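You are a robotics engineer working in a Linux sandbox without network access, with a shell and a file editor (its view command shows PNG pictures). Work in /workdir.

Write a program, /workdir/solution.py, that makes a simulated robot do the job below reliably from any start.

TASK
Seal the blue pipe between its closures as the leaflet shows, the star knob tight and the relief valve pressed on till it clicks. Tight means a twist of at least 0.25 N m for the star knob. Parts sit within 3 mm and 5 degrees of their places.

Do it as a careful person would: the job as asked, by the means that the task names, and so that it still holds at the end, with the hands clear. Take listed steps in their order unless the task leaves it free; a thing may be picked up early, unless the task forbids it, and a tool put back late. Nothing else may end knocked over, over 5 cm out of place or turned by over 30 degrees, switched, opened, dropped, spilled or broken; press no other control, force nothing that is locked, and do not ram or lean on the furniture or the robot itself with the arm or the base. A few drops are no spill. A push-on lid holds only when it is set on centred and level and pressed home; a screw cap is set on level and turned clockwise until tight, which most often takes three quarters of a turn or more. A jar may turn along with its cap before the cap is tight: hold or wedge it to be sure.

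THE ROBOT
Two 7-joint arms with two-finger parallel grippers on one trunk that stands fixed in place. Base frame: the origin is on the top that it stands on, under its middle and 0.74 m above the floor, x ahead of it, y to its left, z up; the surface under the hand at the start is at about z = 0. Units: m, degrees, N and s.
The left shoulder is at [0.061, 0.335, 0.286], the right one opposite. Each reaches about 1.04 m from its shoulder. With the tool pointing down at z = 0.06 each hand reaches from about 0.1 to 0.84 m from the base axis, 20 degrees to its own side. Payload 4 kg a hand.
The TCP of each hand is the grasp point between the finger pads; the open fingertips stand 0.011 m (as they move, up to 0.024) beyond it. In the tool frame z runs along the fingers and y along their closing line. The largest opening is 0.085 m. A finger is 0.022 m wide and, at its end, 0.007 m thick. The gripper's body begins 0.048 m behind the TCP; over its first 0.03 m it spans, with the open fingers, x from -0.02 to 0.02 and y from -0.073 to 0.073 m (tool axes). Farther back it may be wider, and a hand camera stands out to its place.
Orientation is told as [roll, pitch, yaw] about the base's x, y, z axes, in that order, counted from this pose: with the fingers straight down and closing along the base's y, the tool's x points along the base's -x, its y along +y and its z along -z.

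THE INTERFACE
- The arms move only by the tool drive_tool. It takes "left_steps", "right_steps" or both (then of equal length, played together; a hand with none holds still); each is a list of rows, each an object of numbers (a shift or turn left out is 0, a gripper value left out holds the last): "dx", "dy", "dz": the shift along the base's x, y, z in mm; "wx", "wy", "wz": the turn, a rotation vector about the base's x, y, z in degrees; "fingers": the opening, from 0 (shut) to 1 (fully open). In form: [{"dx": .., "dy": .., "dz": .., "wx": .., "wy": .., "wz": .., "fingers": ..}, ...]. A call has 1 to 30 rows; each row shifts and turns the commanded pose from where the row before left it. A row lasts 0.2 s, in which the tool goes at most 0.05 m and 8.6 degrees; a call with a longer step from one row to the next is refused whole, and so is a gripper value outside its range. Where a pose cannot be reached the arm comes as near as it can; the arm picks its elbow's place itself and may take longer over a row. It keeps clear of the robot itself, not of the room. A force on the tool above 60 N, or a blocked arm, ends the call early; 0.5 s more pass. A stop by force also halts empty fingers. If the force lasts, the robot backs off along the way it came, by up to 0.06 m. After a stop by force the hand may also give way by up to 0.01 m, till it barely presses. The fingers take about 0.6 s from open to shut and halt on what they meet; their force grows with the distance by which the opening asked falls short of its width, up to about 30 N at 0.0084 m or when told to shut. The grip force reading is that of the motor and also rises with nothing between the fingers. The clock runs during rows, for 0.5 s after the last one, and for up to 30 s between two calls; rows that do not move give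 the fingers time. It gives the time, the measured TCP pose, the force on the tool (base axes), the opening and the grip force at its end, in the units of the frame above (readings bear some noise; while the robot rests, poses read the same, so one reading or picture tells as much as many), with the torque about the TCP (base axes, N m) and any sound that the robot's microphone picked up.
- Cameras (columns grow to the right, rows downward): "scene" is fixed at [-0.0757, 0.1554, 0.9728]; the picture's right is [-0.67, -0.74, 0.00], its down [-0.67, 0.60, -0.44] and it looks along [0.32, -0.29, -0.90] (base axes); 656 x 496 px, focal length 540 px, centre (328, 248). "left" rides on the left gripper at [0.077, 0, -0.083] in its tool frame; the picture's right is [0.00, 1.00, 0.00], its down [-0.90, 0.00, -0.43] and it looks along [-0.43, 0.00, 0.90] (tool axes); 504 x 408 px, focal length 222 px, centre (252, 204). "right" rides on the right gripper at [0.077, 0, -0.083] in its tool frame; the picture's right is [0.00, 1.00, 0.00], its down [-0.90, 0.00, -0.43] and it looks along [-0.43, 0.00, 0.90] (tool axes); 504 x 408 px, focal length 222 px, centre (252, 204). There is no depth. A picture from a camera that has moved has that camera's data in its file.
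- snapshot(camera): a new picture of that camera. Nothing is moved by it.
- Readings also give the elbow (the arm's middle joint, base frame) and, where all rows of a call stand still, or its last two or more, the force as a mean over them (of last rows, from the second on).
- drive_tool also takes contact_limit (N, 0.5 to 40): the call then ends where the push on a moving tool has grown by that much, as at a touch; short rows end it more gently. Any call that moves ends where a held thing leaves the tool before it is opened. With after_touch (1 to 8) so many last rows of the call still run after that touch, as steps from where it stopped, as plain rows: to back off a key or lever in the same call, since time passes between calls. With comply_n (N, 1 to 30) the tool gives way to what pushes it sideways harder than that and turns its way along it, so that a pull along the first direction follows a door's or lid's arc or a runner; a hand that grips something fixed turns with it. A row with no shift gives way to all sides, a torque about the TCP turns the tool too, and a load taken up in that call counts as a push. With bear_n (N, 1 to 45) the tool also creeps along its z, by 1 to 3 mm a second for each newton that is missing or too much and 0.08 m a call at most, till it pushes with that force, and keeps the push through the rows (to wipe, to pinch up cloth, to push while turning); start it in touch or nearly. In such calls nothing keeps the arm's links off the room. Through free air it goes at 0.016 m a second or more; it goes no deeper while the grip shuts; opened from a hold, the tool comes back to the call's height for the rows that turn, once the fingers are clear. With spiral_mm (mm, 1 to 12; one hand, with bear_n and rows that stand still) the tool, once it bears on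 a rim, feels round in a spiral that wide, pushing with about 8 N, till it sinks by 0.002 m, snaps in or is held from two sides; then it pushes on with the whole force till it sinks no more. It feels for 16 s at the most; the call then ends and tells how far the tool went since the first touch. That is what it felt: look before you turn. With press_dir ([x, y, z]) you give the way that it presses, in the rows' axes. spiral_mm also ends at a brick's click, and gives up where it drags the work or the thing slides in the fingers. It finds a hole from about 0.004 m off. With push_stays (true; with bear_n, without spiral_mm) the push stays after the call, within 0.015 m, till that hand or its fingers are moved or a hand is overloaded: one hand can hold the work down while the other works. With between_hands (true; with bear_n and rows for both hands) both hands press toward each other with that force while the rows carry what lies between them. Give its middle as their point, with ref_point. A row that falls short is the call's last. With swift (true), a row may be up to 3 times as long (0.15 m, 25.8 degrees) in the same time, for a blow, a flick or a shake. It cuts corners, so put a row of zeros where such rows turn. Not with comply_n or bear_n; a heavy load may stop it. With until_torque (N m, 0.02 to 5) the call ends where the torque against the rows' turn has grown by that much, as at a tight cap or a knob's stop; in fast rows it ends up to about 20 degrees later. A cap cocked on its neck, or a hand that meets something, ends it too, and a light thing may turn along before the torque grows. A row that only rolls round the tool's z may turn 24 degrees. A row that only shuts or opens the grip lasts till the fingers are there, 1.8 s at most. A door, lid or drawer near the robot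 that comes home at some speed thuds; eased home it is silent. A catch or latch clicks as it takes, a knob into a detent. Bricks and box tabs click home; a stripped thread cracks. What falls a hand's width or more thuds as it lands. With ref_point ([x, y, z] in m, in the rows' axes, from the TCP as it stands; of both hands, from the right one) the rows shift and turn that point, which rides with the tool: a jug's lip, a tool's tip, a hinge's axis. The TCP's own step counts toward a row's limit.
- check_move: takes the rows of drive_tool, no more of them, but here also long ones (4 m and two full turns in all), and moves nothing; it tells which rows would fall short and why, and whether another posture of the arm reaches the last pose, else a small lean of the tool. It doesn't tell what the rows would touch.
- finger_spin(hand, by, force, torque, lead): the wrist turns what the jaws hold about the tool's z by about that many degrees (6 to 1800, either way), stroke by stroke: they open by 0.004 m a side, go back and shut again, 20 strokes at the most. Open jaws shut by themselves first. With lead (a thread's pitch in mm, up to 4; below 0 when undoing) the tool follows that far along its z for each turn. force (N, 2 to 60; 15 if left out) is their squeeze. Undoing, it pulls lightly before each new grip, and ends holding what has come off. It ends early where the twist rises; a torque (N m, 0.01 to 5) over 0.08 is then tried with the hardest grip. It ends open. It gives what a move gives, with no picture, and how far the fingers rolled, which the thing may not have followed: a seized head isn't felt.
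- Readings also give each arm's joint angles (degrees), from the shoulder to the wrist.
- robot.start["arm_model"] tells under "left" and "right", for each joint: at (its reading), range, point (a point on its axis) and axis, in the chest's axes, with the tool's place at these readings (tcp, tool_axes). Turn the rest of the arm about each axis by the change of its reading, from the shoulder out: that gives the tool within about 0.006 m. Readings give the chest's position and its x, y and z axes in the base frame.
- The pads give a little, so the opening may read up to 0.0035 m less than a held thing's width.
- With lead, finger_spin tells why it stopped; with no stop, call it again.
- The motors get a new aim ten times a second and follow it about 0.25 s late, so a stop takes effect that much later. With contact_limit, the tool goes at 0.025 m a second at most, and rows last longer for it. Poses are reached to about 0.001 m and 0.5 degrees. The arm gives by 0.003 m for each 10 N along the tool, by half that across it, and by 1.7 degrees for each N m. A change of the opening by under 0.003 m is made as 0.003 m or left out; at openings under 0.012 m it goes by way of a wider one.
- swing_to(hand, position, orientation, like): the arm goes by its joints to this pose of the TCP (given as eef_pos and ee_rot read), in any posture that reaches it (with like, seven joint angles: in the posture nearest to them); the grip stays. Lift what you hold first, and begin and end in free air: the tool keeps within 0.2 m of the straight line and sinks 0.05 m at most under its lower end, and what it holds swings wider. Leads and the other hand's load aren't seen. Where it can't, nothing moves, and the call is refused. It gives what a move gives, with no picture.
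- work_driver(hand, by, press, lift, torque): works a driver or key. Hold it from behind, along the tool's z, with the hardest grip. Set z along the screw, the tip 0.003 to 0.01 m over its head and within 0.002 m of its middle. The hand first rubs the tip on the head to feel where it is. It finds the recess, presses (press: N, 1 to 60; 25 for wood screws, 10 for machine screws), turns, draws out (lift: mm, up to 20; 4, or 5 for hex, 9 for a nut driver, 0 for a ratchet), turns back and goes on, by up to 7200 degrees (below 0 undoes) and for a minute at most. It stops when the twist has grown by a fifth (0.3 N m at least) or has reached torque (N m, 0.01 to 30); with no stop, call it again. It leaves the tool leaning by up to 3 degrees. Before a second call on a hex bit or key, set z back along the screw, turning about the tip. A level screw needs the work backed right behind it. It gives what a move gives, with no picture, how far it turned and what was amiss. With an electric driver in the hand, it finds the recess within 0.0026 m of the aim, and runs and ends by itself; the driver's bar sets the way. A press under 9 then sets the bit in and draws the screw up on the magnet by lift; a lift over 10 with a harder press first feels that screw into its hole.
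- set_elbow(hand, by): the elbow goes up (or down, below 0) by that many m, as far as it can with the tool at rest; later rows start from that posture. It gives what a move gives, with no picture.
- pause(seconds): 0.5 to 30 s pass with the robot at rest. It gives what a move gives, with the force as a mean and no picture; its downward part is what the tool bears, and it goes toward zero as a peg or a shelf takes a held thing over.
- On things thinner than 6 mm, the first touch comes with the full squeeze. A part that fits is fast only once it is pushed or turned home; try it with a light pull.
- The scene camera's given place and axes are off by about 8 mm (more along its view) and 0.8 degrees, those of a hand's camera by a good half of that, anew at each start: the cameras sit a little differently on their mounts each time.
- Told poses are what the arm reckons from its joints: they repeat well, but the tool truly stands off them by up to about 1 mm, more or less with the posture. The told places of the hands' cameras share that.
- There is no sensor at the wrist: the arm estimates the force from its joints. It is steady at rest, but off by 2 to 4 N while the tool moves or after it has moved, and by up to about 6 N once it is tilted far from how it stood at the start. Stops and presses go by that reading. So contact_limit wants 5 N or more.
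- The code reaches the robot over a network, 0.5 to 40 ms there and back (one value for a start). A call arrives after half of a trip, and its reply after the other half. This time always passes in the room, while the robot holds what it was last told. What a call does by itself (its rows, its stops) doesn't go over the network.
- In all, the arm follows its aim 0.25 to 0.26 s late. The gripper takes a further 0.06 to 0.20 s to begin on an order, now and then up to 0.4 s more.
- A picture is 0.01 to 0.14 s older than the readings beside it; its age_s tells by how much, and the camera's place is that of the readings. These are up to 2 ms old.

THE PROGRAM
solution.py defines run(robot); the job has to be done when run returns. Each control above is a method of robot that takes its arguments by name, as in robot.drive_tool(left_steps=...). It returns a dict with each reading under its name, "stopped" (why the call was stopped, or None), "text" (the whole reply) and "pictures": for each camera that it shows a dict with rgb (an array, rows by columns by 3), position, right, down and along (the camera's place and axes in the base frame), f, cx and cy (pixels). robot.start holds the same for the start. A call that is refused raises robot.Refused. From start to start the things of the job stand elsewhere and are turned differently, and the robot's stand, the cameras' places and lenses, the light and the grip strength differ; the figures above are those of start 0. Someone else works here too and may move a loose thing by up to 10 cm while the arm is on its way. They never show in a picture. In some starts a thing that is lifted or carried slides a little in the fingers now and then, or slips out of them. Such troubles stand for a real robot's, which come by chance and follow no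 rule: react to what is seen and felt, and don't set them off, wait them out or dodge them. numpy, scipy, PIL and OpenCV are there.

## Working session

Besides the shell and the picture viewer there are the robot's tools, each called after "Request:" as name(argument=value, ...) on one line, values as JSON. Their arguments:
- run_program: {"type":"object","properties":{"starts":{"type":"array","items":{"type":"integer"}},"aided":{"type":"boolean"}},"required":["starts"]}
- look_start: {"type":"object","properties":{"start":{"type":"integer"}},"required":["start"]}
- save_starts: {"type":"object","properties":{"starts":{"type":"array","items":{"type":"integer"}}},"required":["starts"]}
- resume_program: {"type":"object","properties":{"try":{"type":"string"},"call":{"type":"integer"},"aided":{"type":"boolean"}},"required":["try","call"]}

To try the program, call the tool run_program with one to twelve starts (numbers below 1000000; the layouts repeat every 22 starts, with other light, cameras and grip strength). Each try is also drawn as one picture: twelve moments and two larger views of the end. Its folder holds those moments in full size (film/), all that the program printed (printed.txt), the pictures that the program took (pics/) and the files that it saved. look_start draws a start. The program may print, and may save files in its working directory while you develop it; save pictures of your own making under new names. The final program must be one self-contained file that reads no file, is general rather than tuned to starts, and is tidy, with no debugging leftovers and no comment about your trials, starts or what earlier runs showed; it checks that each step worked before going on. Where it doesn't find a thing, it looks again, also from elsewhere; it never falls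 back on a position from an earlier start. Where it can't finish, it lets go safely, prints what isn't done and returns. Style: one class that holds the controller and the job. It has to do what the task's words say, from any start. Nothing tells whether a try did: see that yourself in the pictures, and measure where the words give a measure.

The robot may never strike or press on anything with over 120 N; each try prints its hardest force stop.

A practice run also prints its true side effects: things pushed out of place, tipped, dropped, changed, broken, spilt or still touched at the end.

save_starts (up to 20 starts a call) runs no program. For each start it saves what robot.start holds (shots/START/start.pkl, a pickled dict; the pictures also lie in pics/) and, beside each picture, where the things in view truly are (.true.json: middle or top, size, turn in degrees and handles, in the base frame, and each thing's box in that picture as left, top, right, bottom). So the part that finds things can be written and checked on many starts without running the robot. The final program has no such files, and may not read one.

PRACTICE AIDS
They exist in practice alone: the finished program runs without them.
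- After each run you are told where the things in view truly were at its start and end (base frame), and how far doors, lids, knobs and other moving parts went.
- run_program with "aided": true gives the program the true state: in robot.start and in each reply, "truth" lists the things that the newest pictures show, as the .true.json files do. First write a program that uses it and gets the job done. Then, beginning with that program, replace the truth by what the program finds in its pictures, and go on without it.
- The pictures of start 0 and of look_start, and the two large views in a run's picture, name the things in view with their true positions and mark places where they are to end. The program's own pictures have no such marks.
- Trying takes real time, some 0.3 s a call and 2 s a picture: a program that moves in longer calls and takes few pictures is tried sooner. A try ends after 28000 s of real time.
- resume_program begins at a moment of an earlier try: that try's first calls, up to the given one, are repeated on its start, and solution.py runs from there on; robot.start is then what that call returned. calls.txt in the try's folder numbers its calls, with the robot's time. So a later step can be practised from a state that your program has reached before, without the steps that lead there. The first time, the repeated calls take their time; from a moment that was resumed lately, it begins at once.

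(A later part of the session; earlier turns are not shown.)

Request:
run_program(starts=[8,1,2,3], aided=true)

```text
start 8: the program ran to its end; ended at 492 s after 214 calls; force stops 0; side effects: none; picture: runs/019_start8/film.png
truly, at the start (base frame, m): bottom closure middle [0.265, -0.132, 0.094], turned -154.0 degrees; pipe seal middle [0.223, 0.007, 0.008], turned 155.0 degrees; test pipe middle [0.089, 0.216, 0.06], turned -115.0 degrees; pipe seal middle [0.039, -0.196, 0.008], turned -97.0 degrees; top closure middle [0.182, -0.377, 0.01], turned -54.0 degrees; star knob middle [0.263, -0.258, 0.012], turned -111.0 degrees; relief valve middle [0.179, -0.262, 0.02], turned -86.0 degrees; leaflet middle [0.482, -0.092, 0.133], turned -87.0 degrees; reagent bottle middle [0.59, -0.54, 0.078], turned -105.0 degrees; retain box middle [0.59, -0.72, 0.038], turned -93.0 degrees
truly, at the end (base frame, m): bottom closure middle [0.265, -0.131, 0.094], turned -154.0 degrees; pipe seal middle [0.285, -0.122, 0.028], turned -87.0 degrees; test pipe middle [0.285, -0.123, 0.088], turned -85.0 degrees; top closure middle [0.286, -0.122, 0.162], turned -69.0 degrees; star knob middle [0.285, -0.122, 0.183], turned -152.0 degrees; relief valve middle [0.213, -0.157, 0.048], turned -27.0 degrees; leaflet middle [0.482, -0.092, 0.133], turned -87.0 degrees; core peg middle [0.14, 0.079, 0.016], turned -103.0 degrees
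[0.1, 17.2, 150.1] F [0.6, -1.1, 0.5] w 21.3 42.7 
      joints [ 56.2  40.3 -37.2 102.9  55.4  46.7 -95.2]
   LOOK 65 left 0.0s plate q0.66 s0.33 u2.6 [ 265.3 -131.3] yaw-154.3 e[ 0.3 -0.3 -0.5] | HELD q[0.46, 0.45, 0.49, 0.43] s0.73 d[1.3 0.3 0. ] r[ 0.   3.4 -0. ] e[-0.1 -1.  -0.7] ADOPT now e[-0.1 -1.  -0.7]
    479.0 l drive 1x{'dx': 0.63, 'dy': -0.18, 'dz': 0.11, 'wx': 2.06, 'wy': 2.91}  -> [ 213.  -156.4  104.5] [-0.1, 13.4, 150.0] F [0.4, 0.4, -0.3] w 21.3 42.8 
      joints [ 53.3  41.9 -39.8  99.8  50.9  49.3 -89.1]
    480.5 l drive 5x{'dx': -0.11, 'dz': -4.92, 'wy': -0.06} {'contact_limit': 10} -> [ 212.4 -157.    85. ] [-0.5, 13.7, 149.8] F [-0.7, 0.0, 9.2] w 21.3 42.5 
      foot 33.1 (rest 32.0)
    481.9 l drive 1x{'fingers': 0.39}  -> [ 212.5 -157.    84.9] [-0.5, 13.6, 149.9] F [0.2, -1.0, 0.2] w 33.8 0.1 
   LOOK 66 left 0.0s noplate [(0.47, 0.45)]
         peg[139.  79.] p0 q0.86 l0.15 u2.6
      SEAT relief valve foot 32.1 (rest 32.0, home 26.0) q0.62 s1.00
    483.0 l drive 2x{'dz': 20.04}  -> [ 212.3 -156.2  120.1] [-0.5, 13.6, 149.9] F [0.9, -0.7, 0.7] w 33.8 0.1 
    484.1 l drive 1x{'fingers': 0.0}  -> [ 212.4 -156.1  120. ] [-0.5, 13.6, 149.9] F [1.0, -0.7, 0.6] w 0.0 33.8 
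    484.8 l drive 1x{'dx': 1.65, 'dy': -1.77, 'dz': -14.02}  -> [ 213.9 -158.   105.6] [-0.5, 13.6, 149.9] F [-0.4, -0.2, 0.7] w 0.0 34.3 
      joints [ 54.3  41.7 -38.8  99.2  50.2  49.6 -88.4]
    486.8 l drive 7x{'dx': 0.02, 'dy': 0.02, 'dz': -3.8} {'contact_limit': 22} -> [ 214.6 -159.3   94.4] [-0.5, 13.6, 149.9] F [0.3, 0.7, 1.2] w 0.0 34.8 ['heard: snap', "stopped in row 7 (left hand): the force on the tool changed by as much as was asked; the commanded pose now lies on the row's line, as far along as the tool got"]
    487.5 l drive 1x{'dx': -0.55, 'dy': 1.43, 'dz': 25.58}  -> [ 213.3 -156.5  120. ] [-0.5, 13.6, 149.9] F [-0.1, 0.0, 0.0] w 0.0 34.5 
    488.9 l drive 1x{'fingers': 1.0}  -> [ 213.4 -156.6  120.3] [-0.5, 13.7, 149.9] F [-0.1, -0.4, 0.0] w 84.7 0.1 
   LOOK 67 left 0.0s plate q0.55 s0.46 u2.0 [ 265.3 -131.5] yaw-154.3 e[ 0.3 -0.5 -0.5]
         peg[139.  79.] p0 q0.86 l0.15 u2.6
      SEAT relief valve foot 27.1 (rest 32.0, home 26.0) q0.70 s1.00
    490.8 l drive 7x{'dz': 18.26}  -> [ 213.2 -156.2  248.6] [-0.4, 13.7, 149.9] F [-0.2, -0.2, 1.1] w 84.7 0.1 
    491.9 l drive 3x{'dz': 26.67}  -> [ 213.1 -156.5  328.7] [-0.4, 13.7, 149.9] F [1.8, -1.0, 0.5] w 84.7 0.0 
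The pipe is sealed, the star knob is tight and the relief valve is on.

start 1: the program ran to its end; ended at 580 s after 273 calls; force stops 0; side effects: none; picture: runs/019_start1/film.png
truly, at the start (base frame, m): bottom closure middle [0.179, 0.08, 0.094], turned 104.0 degrees; pipe seal middle [0.166, 0.234, 0.008], turned -52.0 degrees; filler core middle [0.267, 0.328, 0.065], turned -75.0 degrees; test pipe middle [0.185, 0.314, 0.06], turned -52.0 degrees; pipe seal middle [0.204, -0.081, 0.008], turned -112.0 degrees; top closure middle [0.126, -0.164, 0.01], turned -18.0 degrees; star knob middle [0.332, -0.086, 0.012], turned -75.0 degrees; leaflet middle [0.51, 0.09, 0.133], turned -99.0 degrees; reagent bottle middle [0.59, -0.34, 0.078], turned -105.0 degrees; core peg middle [0.267, 0.328, 0.016], turned -75.0 degrees
truly, at the end (base frame, m): bottom closure middle [0.179, 0.08, 0.094], turned 104.0 degrees; pipe seal middle [0.185, 0.058, 0.028], turned -33.0 degrees; test pipe middle [0.185, 0.057, 0.088], turned -20.0 degrees; top closure middle [0.185, 0.058, 0.162], turned -4.0 degrees; star knob middle [0.185, 0.058, 0.183], turned -96.0 degrees; relief valve middle [0.165, 0.136, 0.048], turned 62.0 degrees; core peg middle [0.267, 0.328, 0.016], turned -75.0 degrees; leaflet middle [0.51, 0.09, 0.133], turned -99.0 degrees
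[-0.  -1.2  0. ] e[-0.1 -0.7 -1.1] now e[-1.5  0.1  0.2]
      joints [84.4 40.  -2.3 90.9 17.8 57.4 53.1]
    568.1 r drive 5x{'dx': -0.03, 'dy': -0.1, 'dz': -4.84, 'wx': 0.03, 'wy': 0.01} {'contact_limit': 10} -> [165.1 135.6  85.7] [-0.1, -15.1, -30.0] F [1.7, 0.2, 2.0] w 22.1 35.3 ["stopped in row 5 (right hand): the force on the tool changed by as much as was asked; the commanded pose now lies on the row's line, as far along as the tool got"]
      foot 33.5 (rest 32.0)
    569.0 r drive 1x{'fingers': 0.39}  -> [165.1 135.5  85.6] [-0.1, -15.1, -30.0] F [1.6, -0.2, 2.2] w 33.6 0.0 
   LOOK 83 right 0.0s plate q0.55 s0.63 u1.7 [179.3  78.7] yaw103.8 e[ 0.3 -1.3 -0.5]
         peg[265. 326.] p0 q0.93 l0.15 u2.0
      SEAT relief valve foot 32.8 (rest 32.0, home 26.0) q0.58 s1.00
    570.0 r drive 2x{'dz': 19.7}  -> [164.7 134.3 125.3] [-0.1, -15.0, -30.0] F [2.5, -0.6, -1.0] w 33.6 0.0 
    571.1 r drive 1x{'fingers': 0.0}  -> [164.8 134.5 125.3] [-0.1, -15.0, -30.0] F [2.4, -0.6, -0.7] w 0.0 29.2 
    571.8 r drive 1x{'dx': 1.3, 'dy': 0.18, 'dz': -19.29, 'wx': -0.05, 'wy': -0.09}  -> [167.  135.2 106.2] [-0.1, -15.1, -30.0] F [1.5, -0.4, 0.4] w 0.0 28.7 
    572.5 r drive 1x{'dx': -0.9, 'dy': -0.52, 'dz': -0.19}  -> [165.4 134.6 106.4] [-0.1, -15.0, -30.0] F [2.6, -1.1, 0.0] w 0.0 28.8 
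      joints [83.9 39.7 -3.1 91.  18.3 57.6 52.6]
    574.6 r drive 7x{'dx': 0.1, 'dy': 0.01, 'dz': -3.91, 'wx': -0.01, 'wy': -0.01} {'contact_limit': 22} -> [164.2 135.4  93.5] [0.1, -14.6, -30.0] F [-0.2, 0.1, 1.1] w 0.0 28.9 ['heard: snap', "stopped in row 7 (right hand): the force on the tool changed by as much as was asked; the commanded pose now lies on the row's line, as far along as the tool got"]
    575.3 r drive 1x{'dx': 1.9, 'dy': -0.72, 'dz': 26.51, 'wx': -0.42, 'wy': -0.34, 'wz': -0.05}  -> [167.6 134.1 120.3] [-0.4, -15.6, -29.9] F [0.8, -2.1, -1.3] w 0.0 28.8 
    576.6 r drive 1x{'fingers': 1.0}  -> [167.7 133.7 120.3] [-0.4, -15.6, -29.9] F [0.9, -1.8, -1.3] w 85.3 0.1 
   LOOK 84 right 0.0s plate q0.59 s0.76 u1.5 [179.2  78.2] yaw103.7 e[ 0.2 -1.8 -0.5]
         peg[265. 326.] p0 q0.93 l0.15 u2.0
      SEAT relief valve foot 26.0 (rest 32.0, home 26.0) q0.55 s1.00
    578.6 r drive 7x{'dz': 18.26}  -> [167.4 133.8 247.9] [-0.4, -15.6, -29.9] F [3.0, -0.8, -1.6] w 85.3 0.1 
    579.7 r drive 3x{'dz': 26.67}  -> [167.5 133.6 328.8] [-0.3, -15.5, -29.9] F [1.1, 0.6, -0.5] w 85.3 0.0 
The pipe is sealed, the star knob is tight and the relief valve is on.

start 2: the program ran to its end; ended at 583 s after 279 calls; force stops 0; side effects: none; picture: runs/019_start2/film.png
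truly, at the start (base frame, m): bottom closure middle [0.209, 0.013, 0.094], turned -110.0 degrees; pipe seal middle [0.029, 0.245, 0.008], turned 88.0 degrees; filler core middle [0.053, 0.139, 0.065], turned -82.0 degrees; test pipe middle [0.163, 0.208, 0.06], turned 48.0 degrees; pipe seal middle [0.079, -0.102, 0.008], turned -110.0 degrees; top closure middle [-0.008, -0.205, 0.01], turned -102.0 degrees; star knob middle [0.242, -0.171, 0.012], turned -91.0 degrees; relief valve middle [0.147, -0.269, 0.02], turned -102.0 degrees; leaflet middle [0.416, -0.059, 0.133], turned -97.0 degrees; reagent bottle middle [0.54, -0.39, 0.078], turned -105.0 degrees; retain box middle [0.54, -0.57, 0.038], turned -93.0 degrees
truly, at the end (base frame, m): bottom closure middle [0.208, 0.013, 0.094], turned -111.0 degrees; pipe seal middle [0.217, 0.034, 0.028], turned -80.0 degrees; test pipe middle [0.216, 0.034, 0.088], turned -28.0 degrees; pipe seal middle [0.216, 0.034, 0.148], turned -79.0 degrees; top closure middle [0.217, 0.033, 0.162], turned -74.0 degrees; star knob middle [0.216, 0.034, 0.183], turned -124.0 degrees; relief valve middle [0.187, -0.041, 0.048], turned 64.0 degrees; leaflet middle [0.416, -0.059, 0.133], turned -97.0 degrees; reagent bottle middle [0.54, -0.39, 0.078], turned -105.0 degrees; core peg middle [0.054, 0.139, 0.016], turned -82.0 degrees; retain box middle [0.54, -0.57, 0.038], turned -93.0 degrees
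-0.07, 'wy': -0.14, 'wz': -0.05}  -> [184.3 -43.  102.5] [-0.2, -32.4, 30.1] F [-0.9, 1.9, -0.7] w 21.2 27.9 
      joints [ 90.7  39.   -2.3 103.5  32.9  60.9  34.9]
    571.7 l drive 5x{'dx': -0.06, 'dy': 0.06, 'dz': -4.75, 'wx': -0.04, 'wy': 0.12} {'contact_limit': 10} -> [184.5 -43.   84.8] [0.1, -31.7, 30.0] F [-0.6, 2.0, -0.1] w 21.2 28.3 ["stopped in row 5 (left hand): the force on the tool changed by as much as was asked; the commanded pose now lies on the row's line, as far along as the tool got"]
      foot 34.0 (rest 32.0)
    572.6 l drive 1x{'fingers': 0.39}  -> [183.7 -42.5  84.9] [0.0, -31.7, 30.0] F [-0.8, 2.5, 0.4] w 33.1 0.1 
   LOOK 77 left 0.0s plate q0.64 s0.72 u1.8 [209.2  13.1] yaw-111.7 e[ 1.2  0.1 -0.5]
         peg[ 54. 139.] p0 q0.89 l0.15 u1.7
      SEAT relief valve foot 33.7 (rest 32.0, home 26.0) q0.50 s1.00
    573.6 l drive 2x{'dz': 19.66}  -> [184.2 -43.  124.9] [0.0, -31.6, 30.0] F [-0.7, 2.7, -0.2] w 33.1 0.0 
    574.7 l drive 1x{'fingers': 0.0}  -> [184.3 -42.9 124.7] [0.0, -31.7, 30.0] F [-0.9, 2.7, -0.2] w 0.0 21.7 
    575.5 l drive 1x{'dx': -1.88, 'dy': -0.97, 'dz': -19.47}  -> [181.4 -44.3 105.2] [0.0, -31.7, 30.0] F [-0.7, 1.8, -0.2] w 0.0 22.5 
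    576.2 l drive 1x{'dx': 1.02, 'dy': 0.43, 'dz': 0.03}  -> [183.  -43.4 105. ] [0.0, -31.7, 30.0] F [-0.7, 2.4, -0.6] w 0.0 22.2 
      joints [ 89.7  38.5  -3.4 103.4  32.7  61.2  35.2]
    578.1 l drive 7x{'dx': -0.08, 'dy': -0.07, 'dz': -3.82} {'contact_limit': 22} -> [181.  -44.5  94. ] [-0.2, -31.7, 30.1] F [-2.4, 2.1, 0.5] w 0.0 21.8 ['heard: snap', "stopped in row 7 (left hand): the force on the tool changed by as much as was asked; the commanded pose now lies on the row's line, as far along as the tool got"]
    578.8 l drive 1x{'dx': 1.42, 'dy': 0.63, 'dz': 25.23, 'wx': 0.15, 'wy': 0.09, 'wz': 0.01}  -> [183.6 -43.6 119.7] [0.1, -31.6, 29.8] F [-1.8, 0.9, 0.0] w 0.0 22.1 
    580.1 l drive 1x{'fingers': 1.0}  -> [183.7 -43.4 119.3] [0.3, -31.7, 29.8] F [-1.8, 1.2, -0.4] w 85.1 0.1 
   LOOK 78 left 0.0s plate q0.64 s0.78 u1.6 [209.   13.3] yaw-111.3 e[ 1.   0.3 -0.5]
         peg[ 54. 139.] p0 q0.89 l0.15 u1.7
      SEAT relief valve foot 26.9 (rest 32.0, home 26.0) q0.60 s1.00
    582.1 l drive 7x{'dz': 18.55}  -> [184.  -42.8 248.9] [0.2, -31.5, 29.8] F [-1.6, 2.1, -1.3] w 85.1 0.0 
    583.3 l drive 3x{'dz': 26.67}  -> [184.  -43.  329.1] [0.2, -31.5, 29.8] F [-1.5, 1.3, -0.7] w 85.1 0.1 
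The pipe is sealed, the star knob is tight and the relief valve is on.

start 3: the program ran to its end; ended at 671 s after 382 calls; force stops 0; side effects: none; picture: runs/019_start3/film.png
truly, at the start (base frame, m): bottom closure middle [0.27, -0.331, 0.094], turned 102.0 degrees; pipe seal middle [0.142, -0.236, 0.008], turned -107.0 degrees; filler core middle [0.175, -0.117, 0.065], turned -59.0 degrees; test pipe middle [0.059, -0.143, 0.06], turned -29.0 degrees; pipe seal middle [0.36, -0.502, 0.008], turned -64.0 degrees; top closure middle [0.417, -0.557, 0.01], turned -21.0 degrees; star knob middle [0.425, -0.392, 0.012], turned -25.0 degrees; relief valve middle [0.439, -0.47, 0.011], turned 23.0 degrees; leaflet middle [0.431, -0.103, 0.133], turned -35.0 degrees
truly, at the end (base frame, m): bottom closure middle [0.27, -0.331, 0.094], turned 102.0 degrees; pipe seal middle [0.275, -0.353, 0.028], turned -42.0 degrees; filler core middle [0.275, -0.353, 0.077], turned -30.0 degrees; test pipe middle [0.275, -0.353, 0.088], turned 50.0 degrees; pipe seal middle [0.274, -0.353, 0.148], turned -60.0 degrees; top closure middle [0.274, -0.352, 0.162], turned -82.0 degrees; star knob middle [0.275, -0.353, 0.183], turned -58.0 degrees; relief valve middle [0.259, -0.274, 0.048], turned 106.0 degrees; leaflet middle [0.431, -0.103, 0.133], turned -35.0 degrees; core peg middle [0.175, -0.117, 0.016], turned -59.0 degrees
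.47, 'dy': -0.6, 'dz': 0.11, 'wx': 0.26, 'wy': 0.44}  -> [ 253.9 -257.5   92.5] [0.4, 50.5, 105.8] F [-0.5, -0.7, 0.2] w 20.8 36.6 
      joints [  90.5   45.7   33.5  130.    15.6   47.9 -146.6]
    660.7 r drive 5x{'dx': 0.13, 'dy': -0.02, 'dz': -4.79, 'wx': -0.04, 'wy': -0.04} {'contact_limit': 10} -> [ 254.6 -259.7   74. ] [0.3, 50.9, 105.5] F [1.5, -4.2, -2.3] w 20.8 36.6 ["stopped in row 5 (right hand): the force on the tool changed by as much as was asked; the commanded pose now lies on the row's line, as far along as the tool got"]
      foot 33.5 (rest 32.0)
    661.6 r drive 1x{'fingers': 0.39}  -> [ 254.6 -257.9   74.9] [0.3, 50.9, 105.5] F [0.5, -1.6, 0.0] w 33.6 0.1 
   LOOK 102 right 0.0s plate q0.57 s0.44 u2.2 [ 270.9 -331.6] yaw101.8 e[ 0.9 -0.6 -0.5]
         peg[ 175. -117.] p0 q0.93 l0.15 u1.4
      SEAT relief valve foot 34.7 (rest 32.0, home 26.0) q0.63 s1.00
    662.6 r drive 2x{'dz': 23.01}  -> [ 254.5 -258.   121. ] [0.3, 50.6, 105.5] F [-0.4, -1.6, -0.7] w 33.6 0.1 
    663.7 r drive 1x{'fingers': 0.0}  -> [ 254.5 -258.   120.8] [0.3, 50.6, 105.5] F [-0.6, -1.0, -0.6] w 0.0 29.8 
    664.4 r drive 1x{'dx': 1.08, 'dy': -3.85, 'dz': -18.88, 'wx': -0.29, 'wy': -0.08}  -> [ 255.7 -261.9  102.3] [0.3, 51.2, 105.5] F [-1.4, -1.4, 1.3] w 0.0 30.3 
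      joints [  91.    44.8   34.9  130.2   16.    49.2 -145.9]
    666.1 r drive 7x{'dx': -0.02, 'dy': 0.01, 'dz': -3.91, 'wx': 0.04, 'wy': 0.01} {'contact_limit': 22} -> [ 255.7 -261.5   91.6] [0.3, 51.4, 105.3] F [-0.4, -0.3, 1.9] w 0.0 26.9 ['heard: snap', "stopped in row 6 (right hand): the force on the tool changed by as much as was asked; the commanded pose now lies on the row's line, as far along as the tool got"]
    666.8 r drive 1x{'dx': -0.12, 'dy': -0.35, 'dz': 24.32, 'wx': 0.48, 'wy': 0.13, 'wz': 0.2}  -> [ 255.5 -262.8  115.7] [0.2, 50.2, 105.9] F [-0.5, -0.8, 0.8] w 0.0 29.8 
    668.1 r drive 1x{'fingers': 1.0}  -> [ 255.6 -262.8  115.5] [0.2, 50.3, 105.9] F [-0.5, -0.8, 0.9] w 85.2 0.1 
   LOOK 103 right 0.0s plate q0.61 s0.85 u1.3 [ 270.3 -331.2] yaw101.8 e[ 0.3 -0.2 -0.5]
         peg[ 175. -117.] p0 q0.93 l0.15 u1.4
      SEAT relief valve foot 29.3 (rest 32.0, home 26.0) q0.74 s1.00
    670.1 r drive 7x{'dz': 19.08}  -> [ 256.2 -261.7  249.2] [0.2, 50.1, 105.9] F [-0.1, -0.9, -1.1] w 85.2 0.1 
    671.2 r drive 3x{'dz': 26.67}  -> [ 255.4 -262.2  329.8] [0.2, 50.0, 105.9] F [1.2, -1.0, -1.6] w 85.2 0.0 
The pipe is sealed, the star knob is tight and the relief valve is on.
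```

View /workdir/runs/019_start3/film.png

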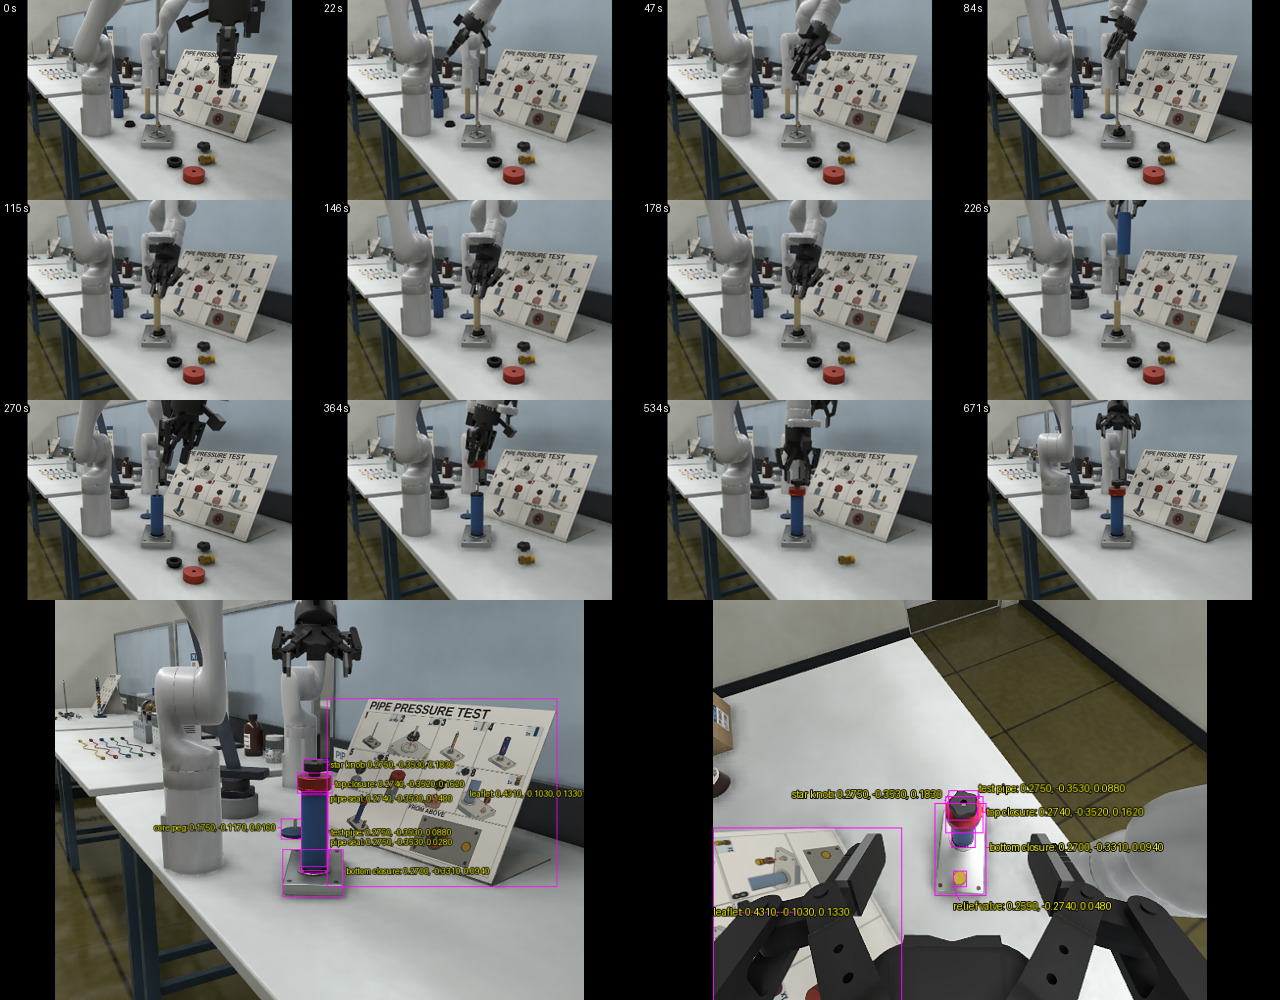

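```bash
cd /workdir; for s in 8 1 2 3; do echo == $s; grep -h "Setback\|SEAT\|ADOPT\|slipped\|STEP" runs/019_start$s/printed.txt | sed 's/.*| HELD/      HELD/' | cut -c1-200; done; ls runs/019_start3/film
```

```text
== 8
STEP lower seal 14.0
      SEAT lower seal foot 19.4 (rest 20.0, home 20.0) q0.64 s1.00
STEP filler core 67.1
      SEAT filler core foot 22.3 (rest 20.0, home 20.0) q0.62 s1.00
STEP pipe 101.3
      SEAT pipe foot 26.8 (rest 28.0, home 28.0) q0.71 s1.00
STEP upper seal 151.3
      SEAT upper seal foot 139.8 (rest 140.0, home 140.0) q0.68 s1.00
STEP top closure 188.4
      SEAT top closure foot 151.9 (rest 152.0, home 152.0) q0.97 s1.00
STEP star knob 219.2
      SEAT star knob foot 177.7 (rest 179.0, home 172.0) q0.71 s1.00
      SEAT star knob foot 170.0 (rest 179.0, home 172.0) q0.80 s1.00
STEP relief valve 453.0
      HELD q[0.55, 0.54, 0.48, 0.56] s0.73 d[-0.7  0.1  0.3] r[-0.3 -2.1 -0.1] e[-0.1  0.4 -0.3] ADOPT now e[-0.1  0.4 -0.3]
      HELD q[0.46, 0.45, 0.49, 0.43] s0.73 d[1.3 0.3 0. ] r[ 0.   3.4 -0. ] e[-0.1 -1.  -0.7] ADOPT now e[-0.1 -1.  -0.7]
      SEAT relief valve foot 32.1 (rest 32.0, home 26.0) q0.62 s1.00
      SEAT relief valve foot 27.1 (rest 32.0, home 26.0) q0.70 s1.00
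== 1
STEP lower seal 8.3
Setback: the seal is not where it was
STEP lower seal 38.2
      SEAT lower seal foot 21.8 (rest 20.0, home 20.0) q0.68 s1.00
STEP filler core 98.4
      SEAT filler core foot 22.2 (rest 20.0, home 20.0) q0.66 s1.00
STEP pipe 141.1
      HELD q[0.86, 0.86, 0.84, 0.89] s0.73 d[-2.1 -0.1  2.2] r[0.  0.7 0. ] e[-0.8 -0.   0.2] ADOPT now e[-0.8 -0.   0.2]
      SEAT pipe foot 27.7 (rest 28.0, home 28.0) q0.91 s1.00
STEP upper seal 178.6
      SEAT upper seal foot 139.2 (rest 140.0, home 140.0) q0.65 s1.00
STEP top closure 217.0
      SEAT top closure foot 151.9 (rest 152.0, home 152.0) q0.74 s1.00
STEP star knob 246.8
      SEAT star knob foot 177.7 (rest 179.0, home 172.0) q0.87 s1.00
      SEAT star knob foot 169.9 (rest 179.0, home 172.0) q0.77 s1.00
STEP relief valve 484.3
      HELD q[0.66, 0.67, 0.68, 0.66] s0.83 d[-1.8 -0.1  3.7] r[ 0.1 -1.  -0.1] e[-3.5 -1.6 -0.1] ADOPT now e[-3.5 -1.6 -0.1]
Setback: the base plate was moved
STEP relief valve 519.7
Setback: the base plate was moved
STEP relief valve 536.8
      SEAT relief valve foot 32.8 (rest 32.0, home 26.0) q0.58 s1.00
      SEAT relief valve foot 26.0 (rest 32.0, home 26.0) q0.55 s1.00
== 2
STEP lower seal 8.6
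      HELD q[0.88, 0.88, 0.85, 0.86] s0.82 d[-1.4 -0.1  2.2] r[-0.1 -0.5  0.1] e[ 1.6  0.6 -0.3] ADOPT now e[ 1.6  0.6 -0.3]
      SEAT lower seal foot 21.8 (rest 20.0, home 20.0) q0.71 s1.00
STEP filler core 63.3
      SEAT filler core foot 20.7 (rest 20.0, home 20.0) q0.68 s1.00
STEP pipe 106.9
      HELD q[0.82, 0.82, 0.78, 0.82] s0.78 d[ 0.8 -0.1  2.3] r[0.3 3.2 0.1] e[ 1.1  0.1 -2.2] ADOPT now e[ 1.1  0.1 -2.2]
      HELD q[0.77, 0.77, 0.75, 0.78] s0.77 d[-1.5  0.1 -0.4] r[-0.1 -2.2 -0. ] e[-0.2  0.2 -2. ] ADOPT now e[-0.2  0.2 -2. ]
      SEAT pipe foot 27.0 (rest 28.0, home 28.0) q0.76 s1.00
STEP upper seal 156.8
      SEAT upper seal foot 139.7 (rest 140.0, home 140.0) q0.67 s1.00
STEP top closure 194.3
      SEAT top closure foot 151.9 (rest 152.0, home 152.0) q0.76 s1.00
STEP star knob 233.9
      SEAT star knob foot 177.6 (rest 179.0, home 172.0) q0.83 s1.00
      SEAT star knob foot 170.3 (rest 179.0, home 172.0) q0.80 s1.00
STEP relief valve 490.8
      HELD q[0.76, 0.76, 0.77, 0.72] s0.80 d[-1.1 -0.1  2.3] r[-0.  -0.8  0. ] e[-2.2 -1.5 -1.3] ADOPT now e[-2.2 -1.5 -1.3]
      HELD q[0.54, 0.51, 0.34, 0.61] s0.77 d[ 1.4  0.1 -4.3] r[-0.   0.4  0. ] e[-1.6 -1.1  1.5] ADOPT now e[-1.6 -1.1  1.5]
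      HELD q[0.54, 0.42, 0.3, 0.55] s0.77 d[ 1.3  0.  -0.6] r[ 0.   2.2 -0. ] e[-1.1 -0.7  1.1] ADOPT now e[-1.1 -0.7  1.1]
Setback: the relief valve does not go into its place
STEP relief valve 562.5
      SEAT relief valve foot 33.7 (rest 32.0, home 26.0) q0.50 s1.00
      SEAT relief valve foot 26.9 (rest 32.0, home 26.0) q0.60 s1.00
== 3
STEP lower seal 5.8
      HELD q[0.52, 0.52, 0.54, 0.21] s0.90 d[0.7 0.6 0.6] r[-0.  -3.6  0. ] e[ 0.1  0.9 -0.5] ADOPT now e[ 0.1  0.9 -0.5]
      HELD q[0.77, 0.77, 0.77, 0.76] s0.88 d[-1.8 -0.2  0.8] r[-0.1  3.3  0. ] e[-1.2 -0.6 -0.9] ADOPT now e[-1.2 -0.6 -0.9]
the seal slipped out of the hand
      SEAT lower seal foot 17.7 (rest 20.0, home 20.0) q0.52 s0.93
STEP filler core 52.1
Setback: the filler core slipped out of the hand
STEP filler core 84.2
Setback: the filler core does not go into its place
STEP filler core 153.9
      SEAT filler core foot 21.7 (rest 20.0, home 20.0) q0.62 s1.00
STEP pipe 203.1
      SEAT pipe foot 27.1 (rest 28.0, home 28.0) q0.96 s1.00
STEP upper seal 241.6
Setback: the seal slipped out of the hand
STEP upper seal 269.7
Setback: the seal slipped out of the hand
STEP upper seal 307.0
      SEAT upper seal foot 139.3 (rest 140.0, home 140.0) q0.62 s1.00
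STEP top closure 337.9
      SEAT top closure foot 152.1 (rest 152.0, home 152.0) q0.63 s1.00
STEP star knob 372.2
      SEAT star knob foot 176.9 (rest 179.0, home 172.0) q0.84 s1.00
      SEAT star knob foot 169.5 (rest 179.0, home 172.0) q0.79 s1.00
STEP relief valve 621.9
      HELD q[0.63, 0.63, 0.61, 0.64] s0.64 d[-0.3 -0.   2.1] r[0.1 4.3 0.1] e[-0.  -1.1 -0.6] ADOPT now e[-0.  -1.1 -0.6]
      SEAT relief valve foot 34.7 (rest 32.0, home 26.0) q0.63 s1.00
      SEAT relief valve foot 29.3 (rest 32.0, home 26.0) q0.74 s1.00
00_0s.png
01_22s.png
02_47s.png
03_84s.png
04_115s.png
05_146s.png
06_178s.png
07_226s.png
08_270s.png
09_364s.png
10_534s.png
11_671s.png
```

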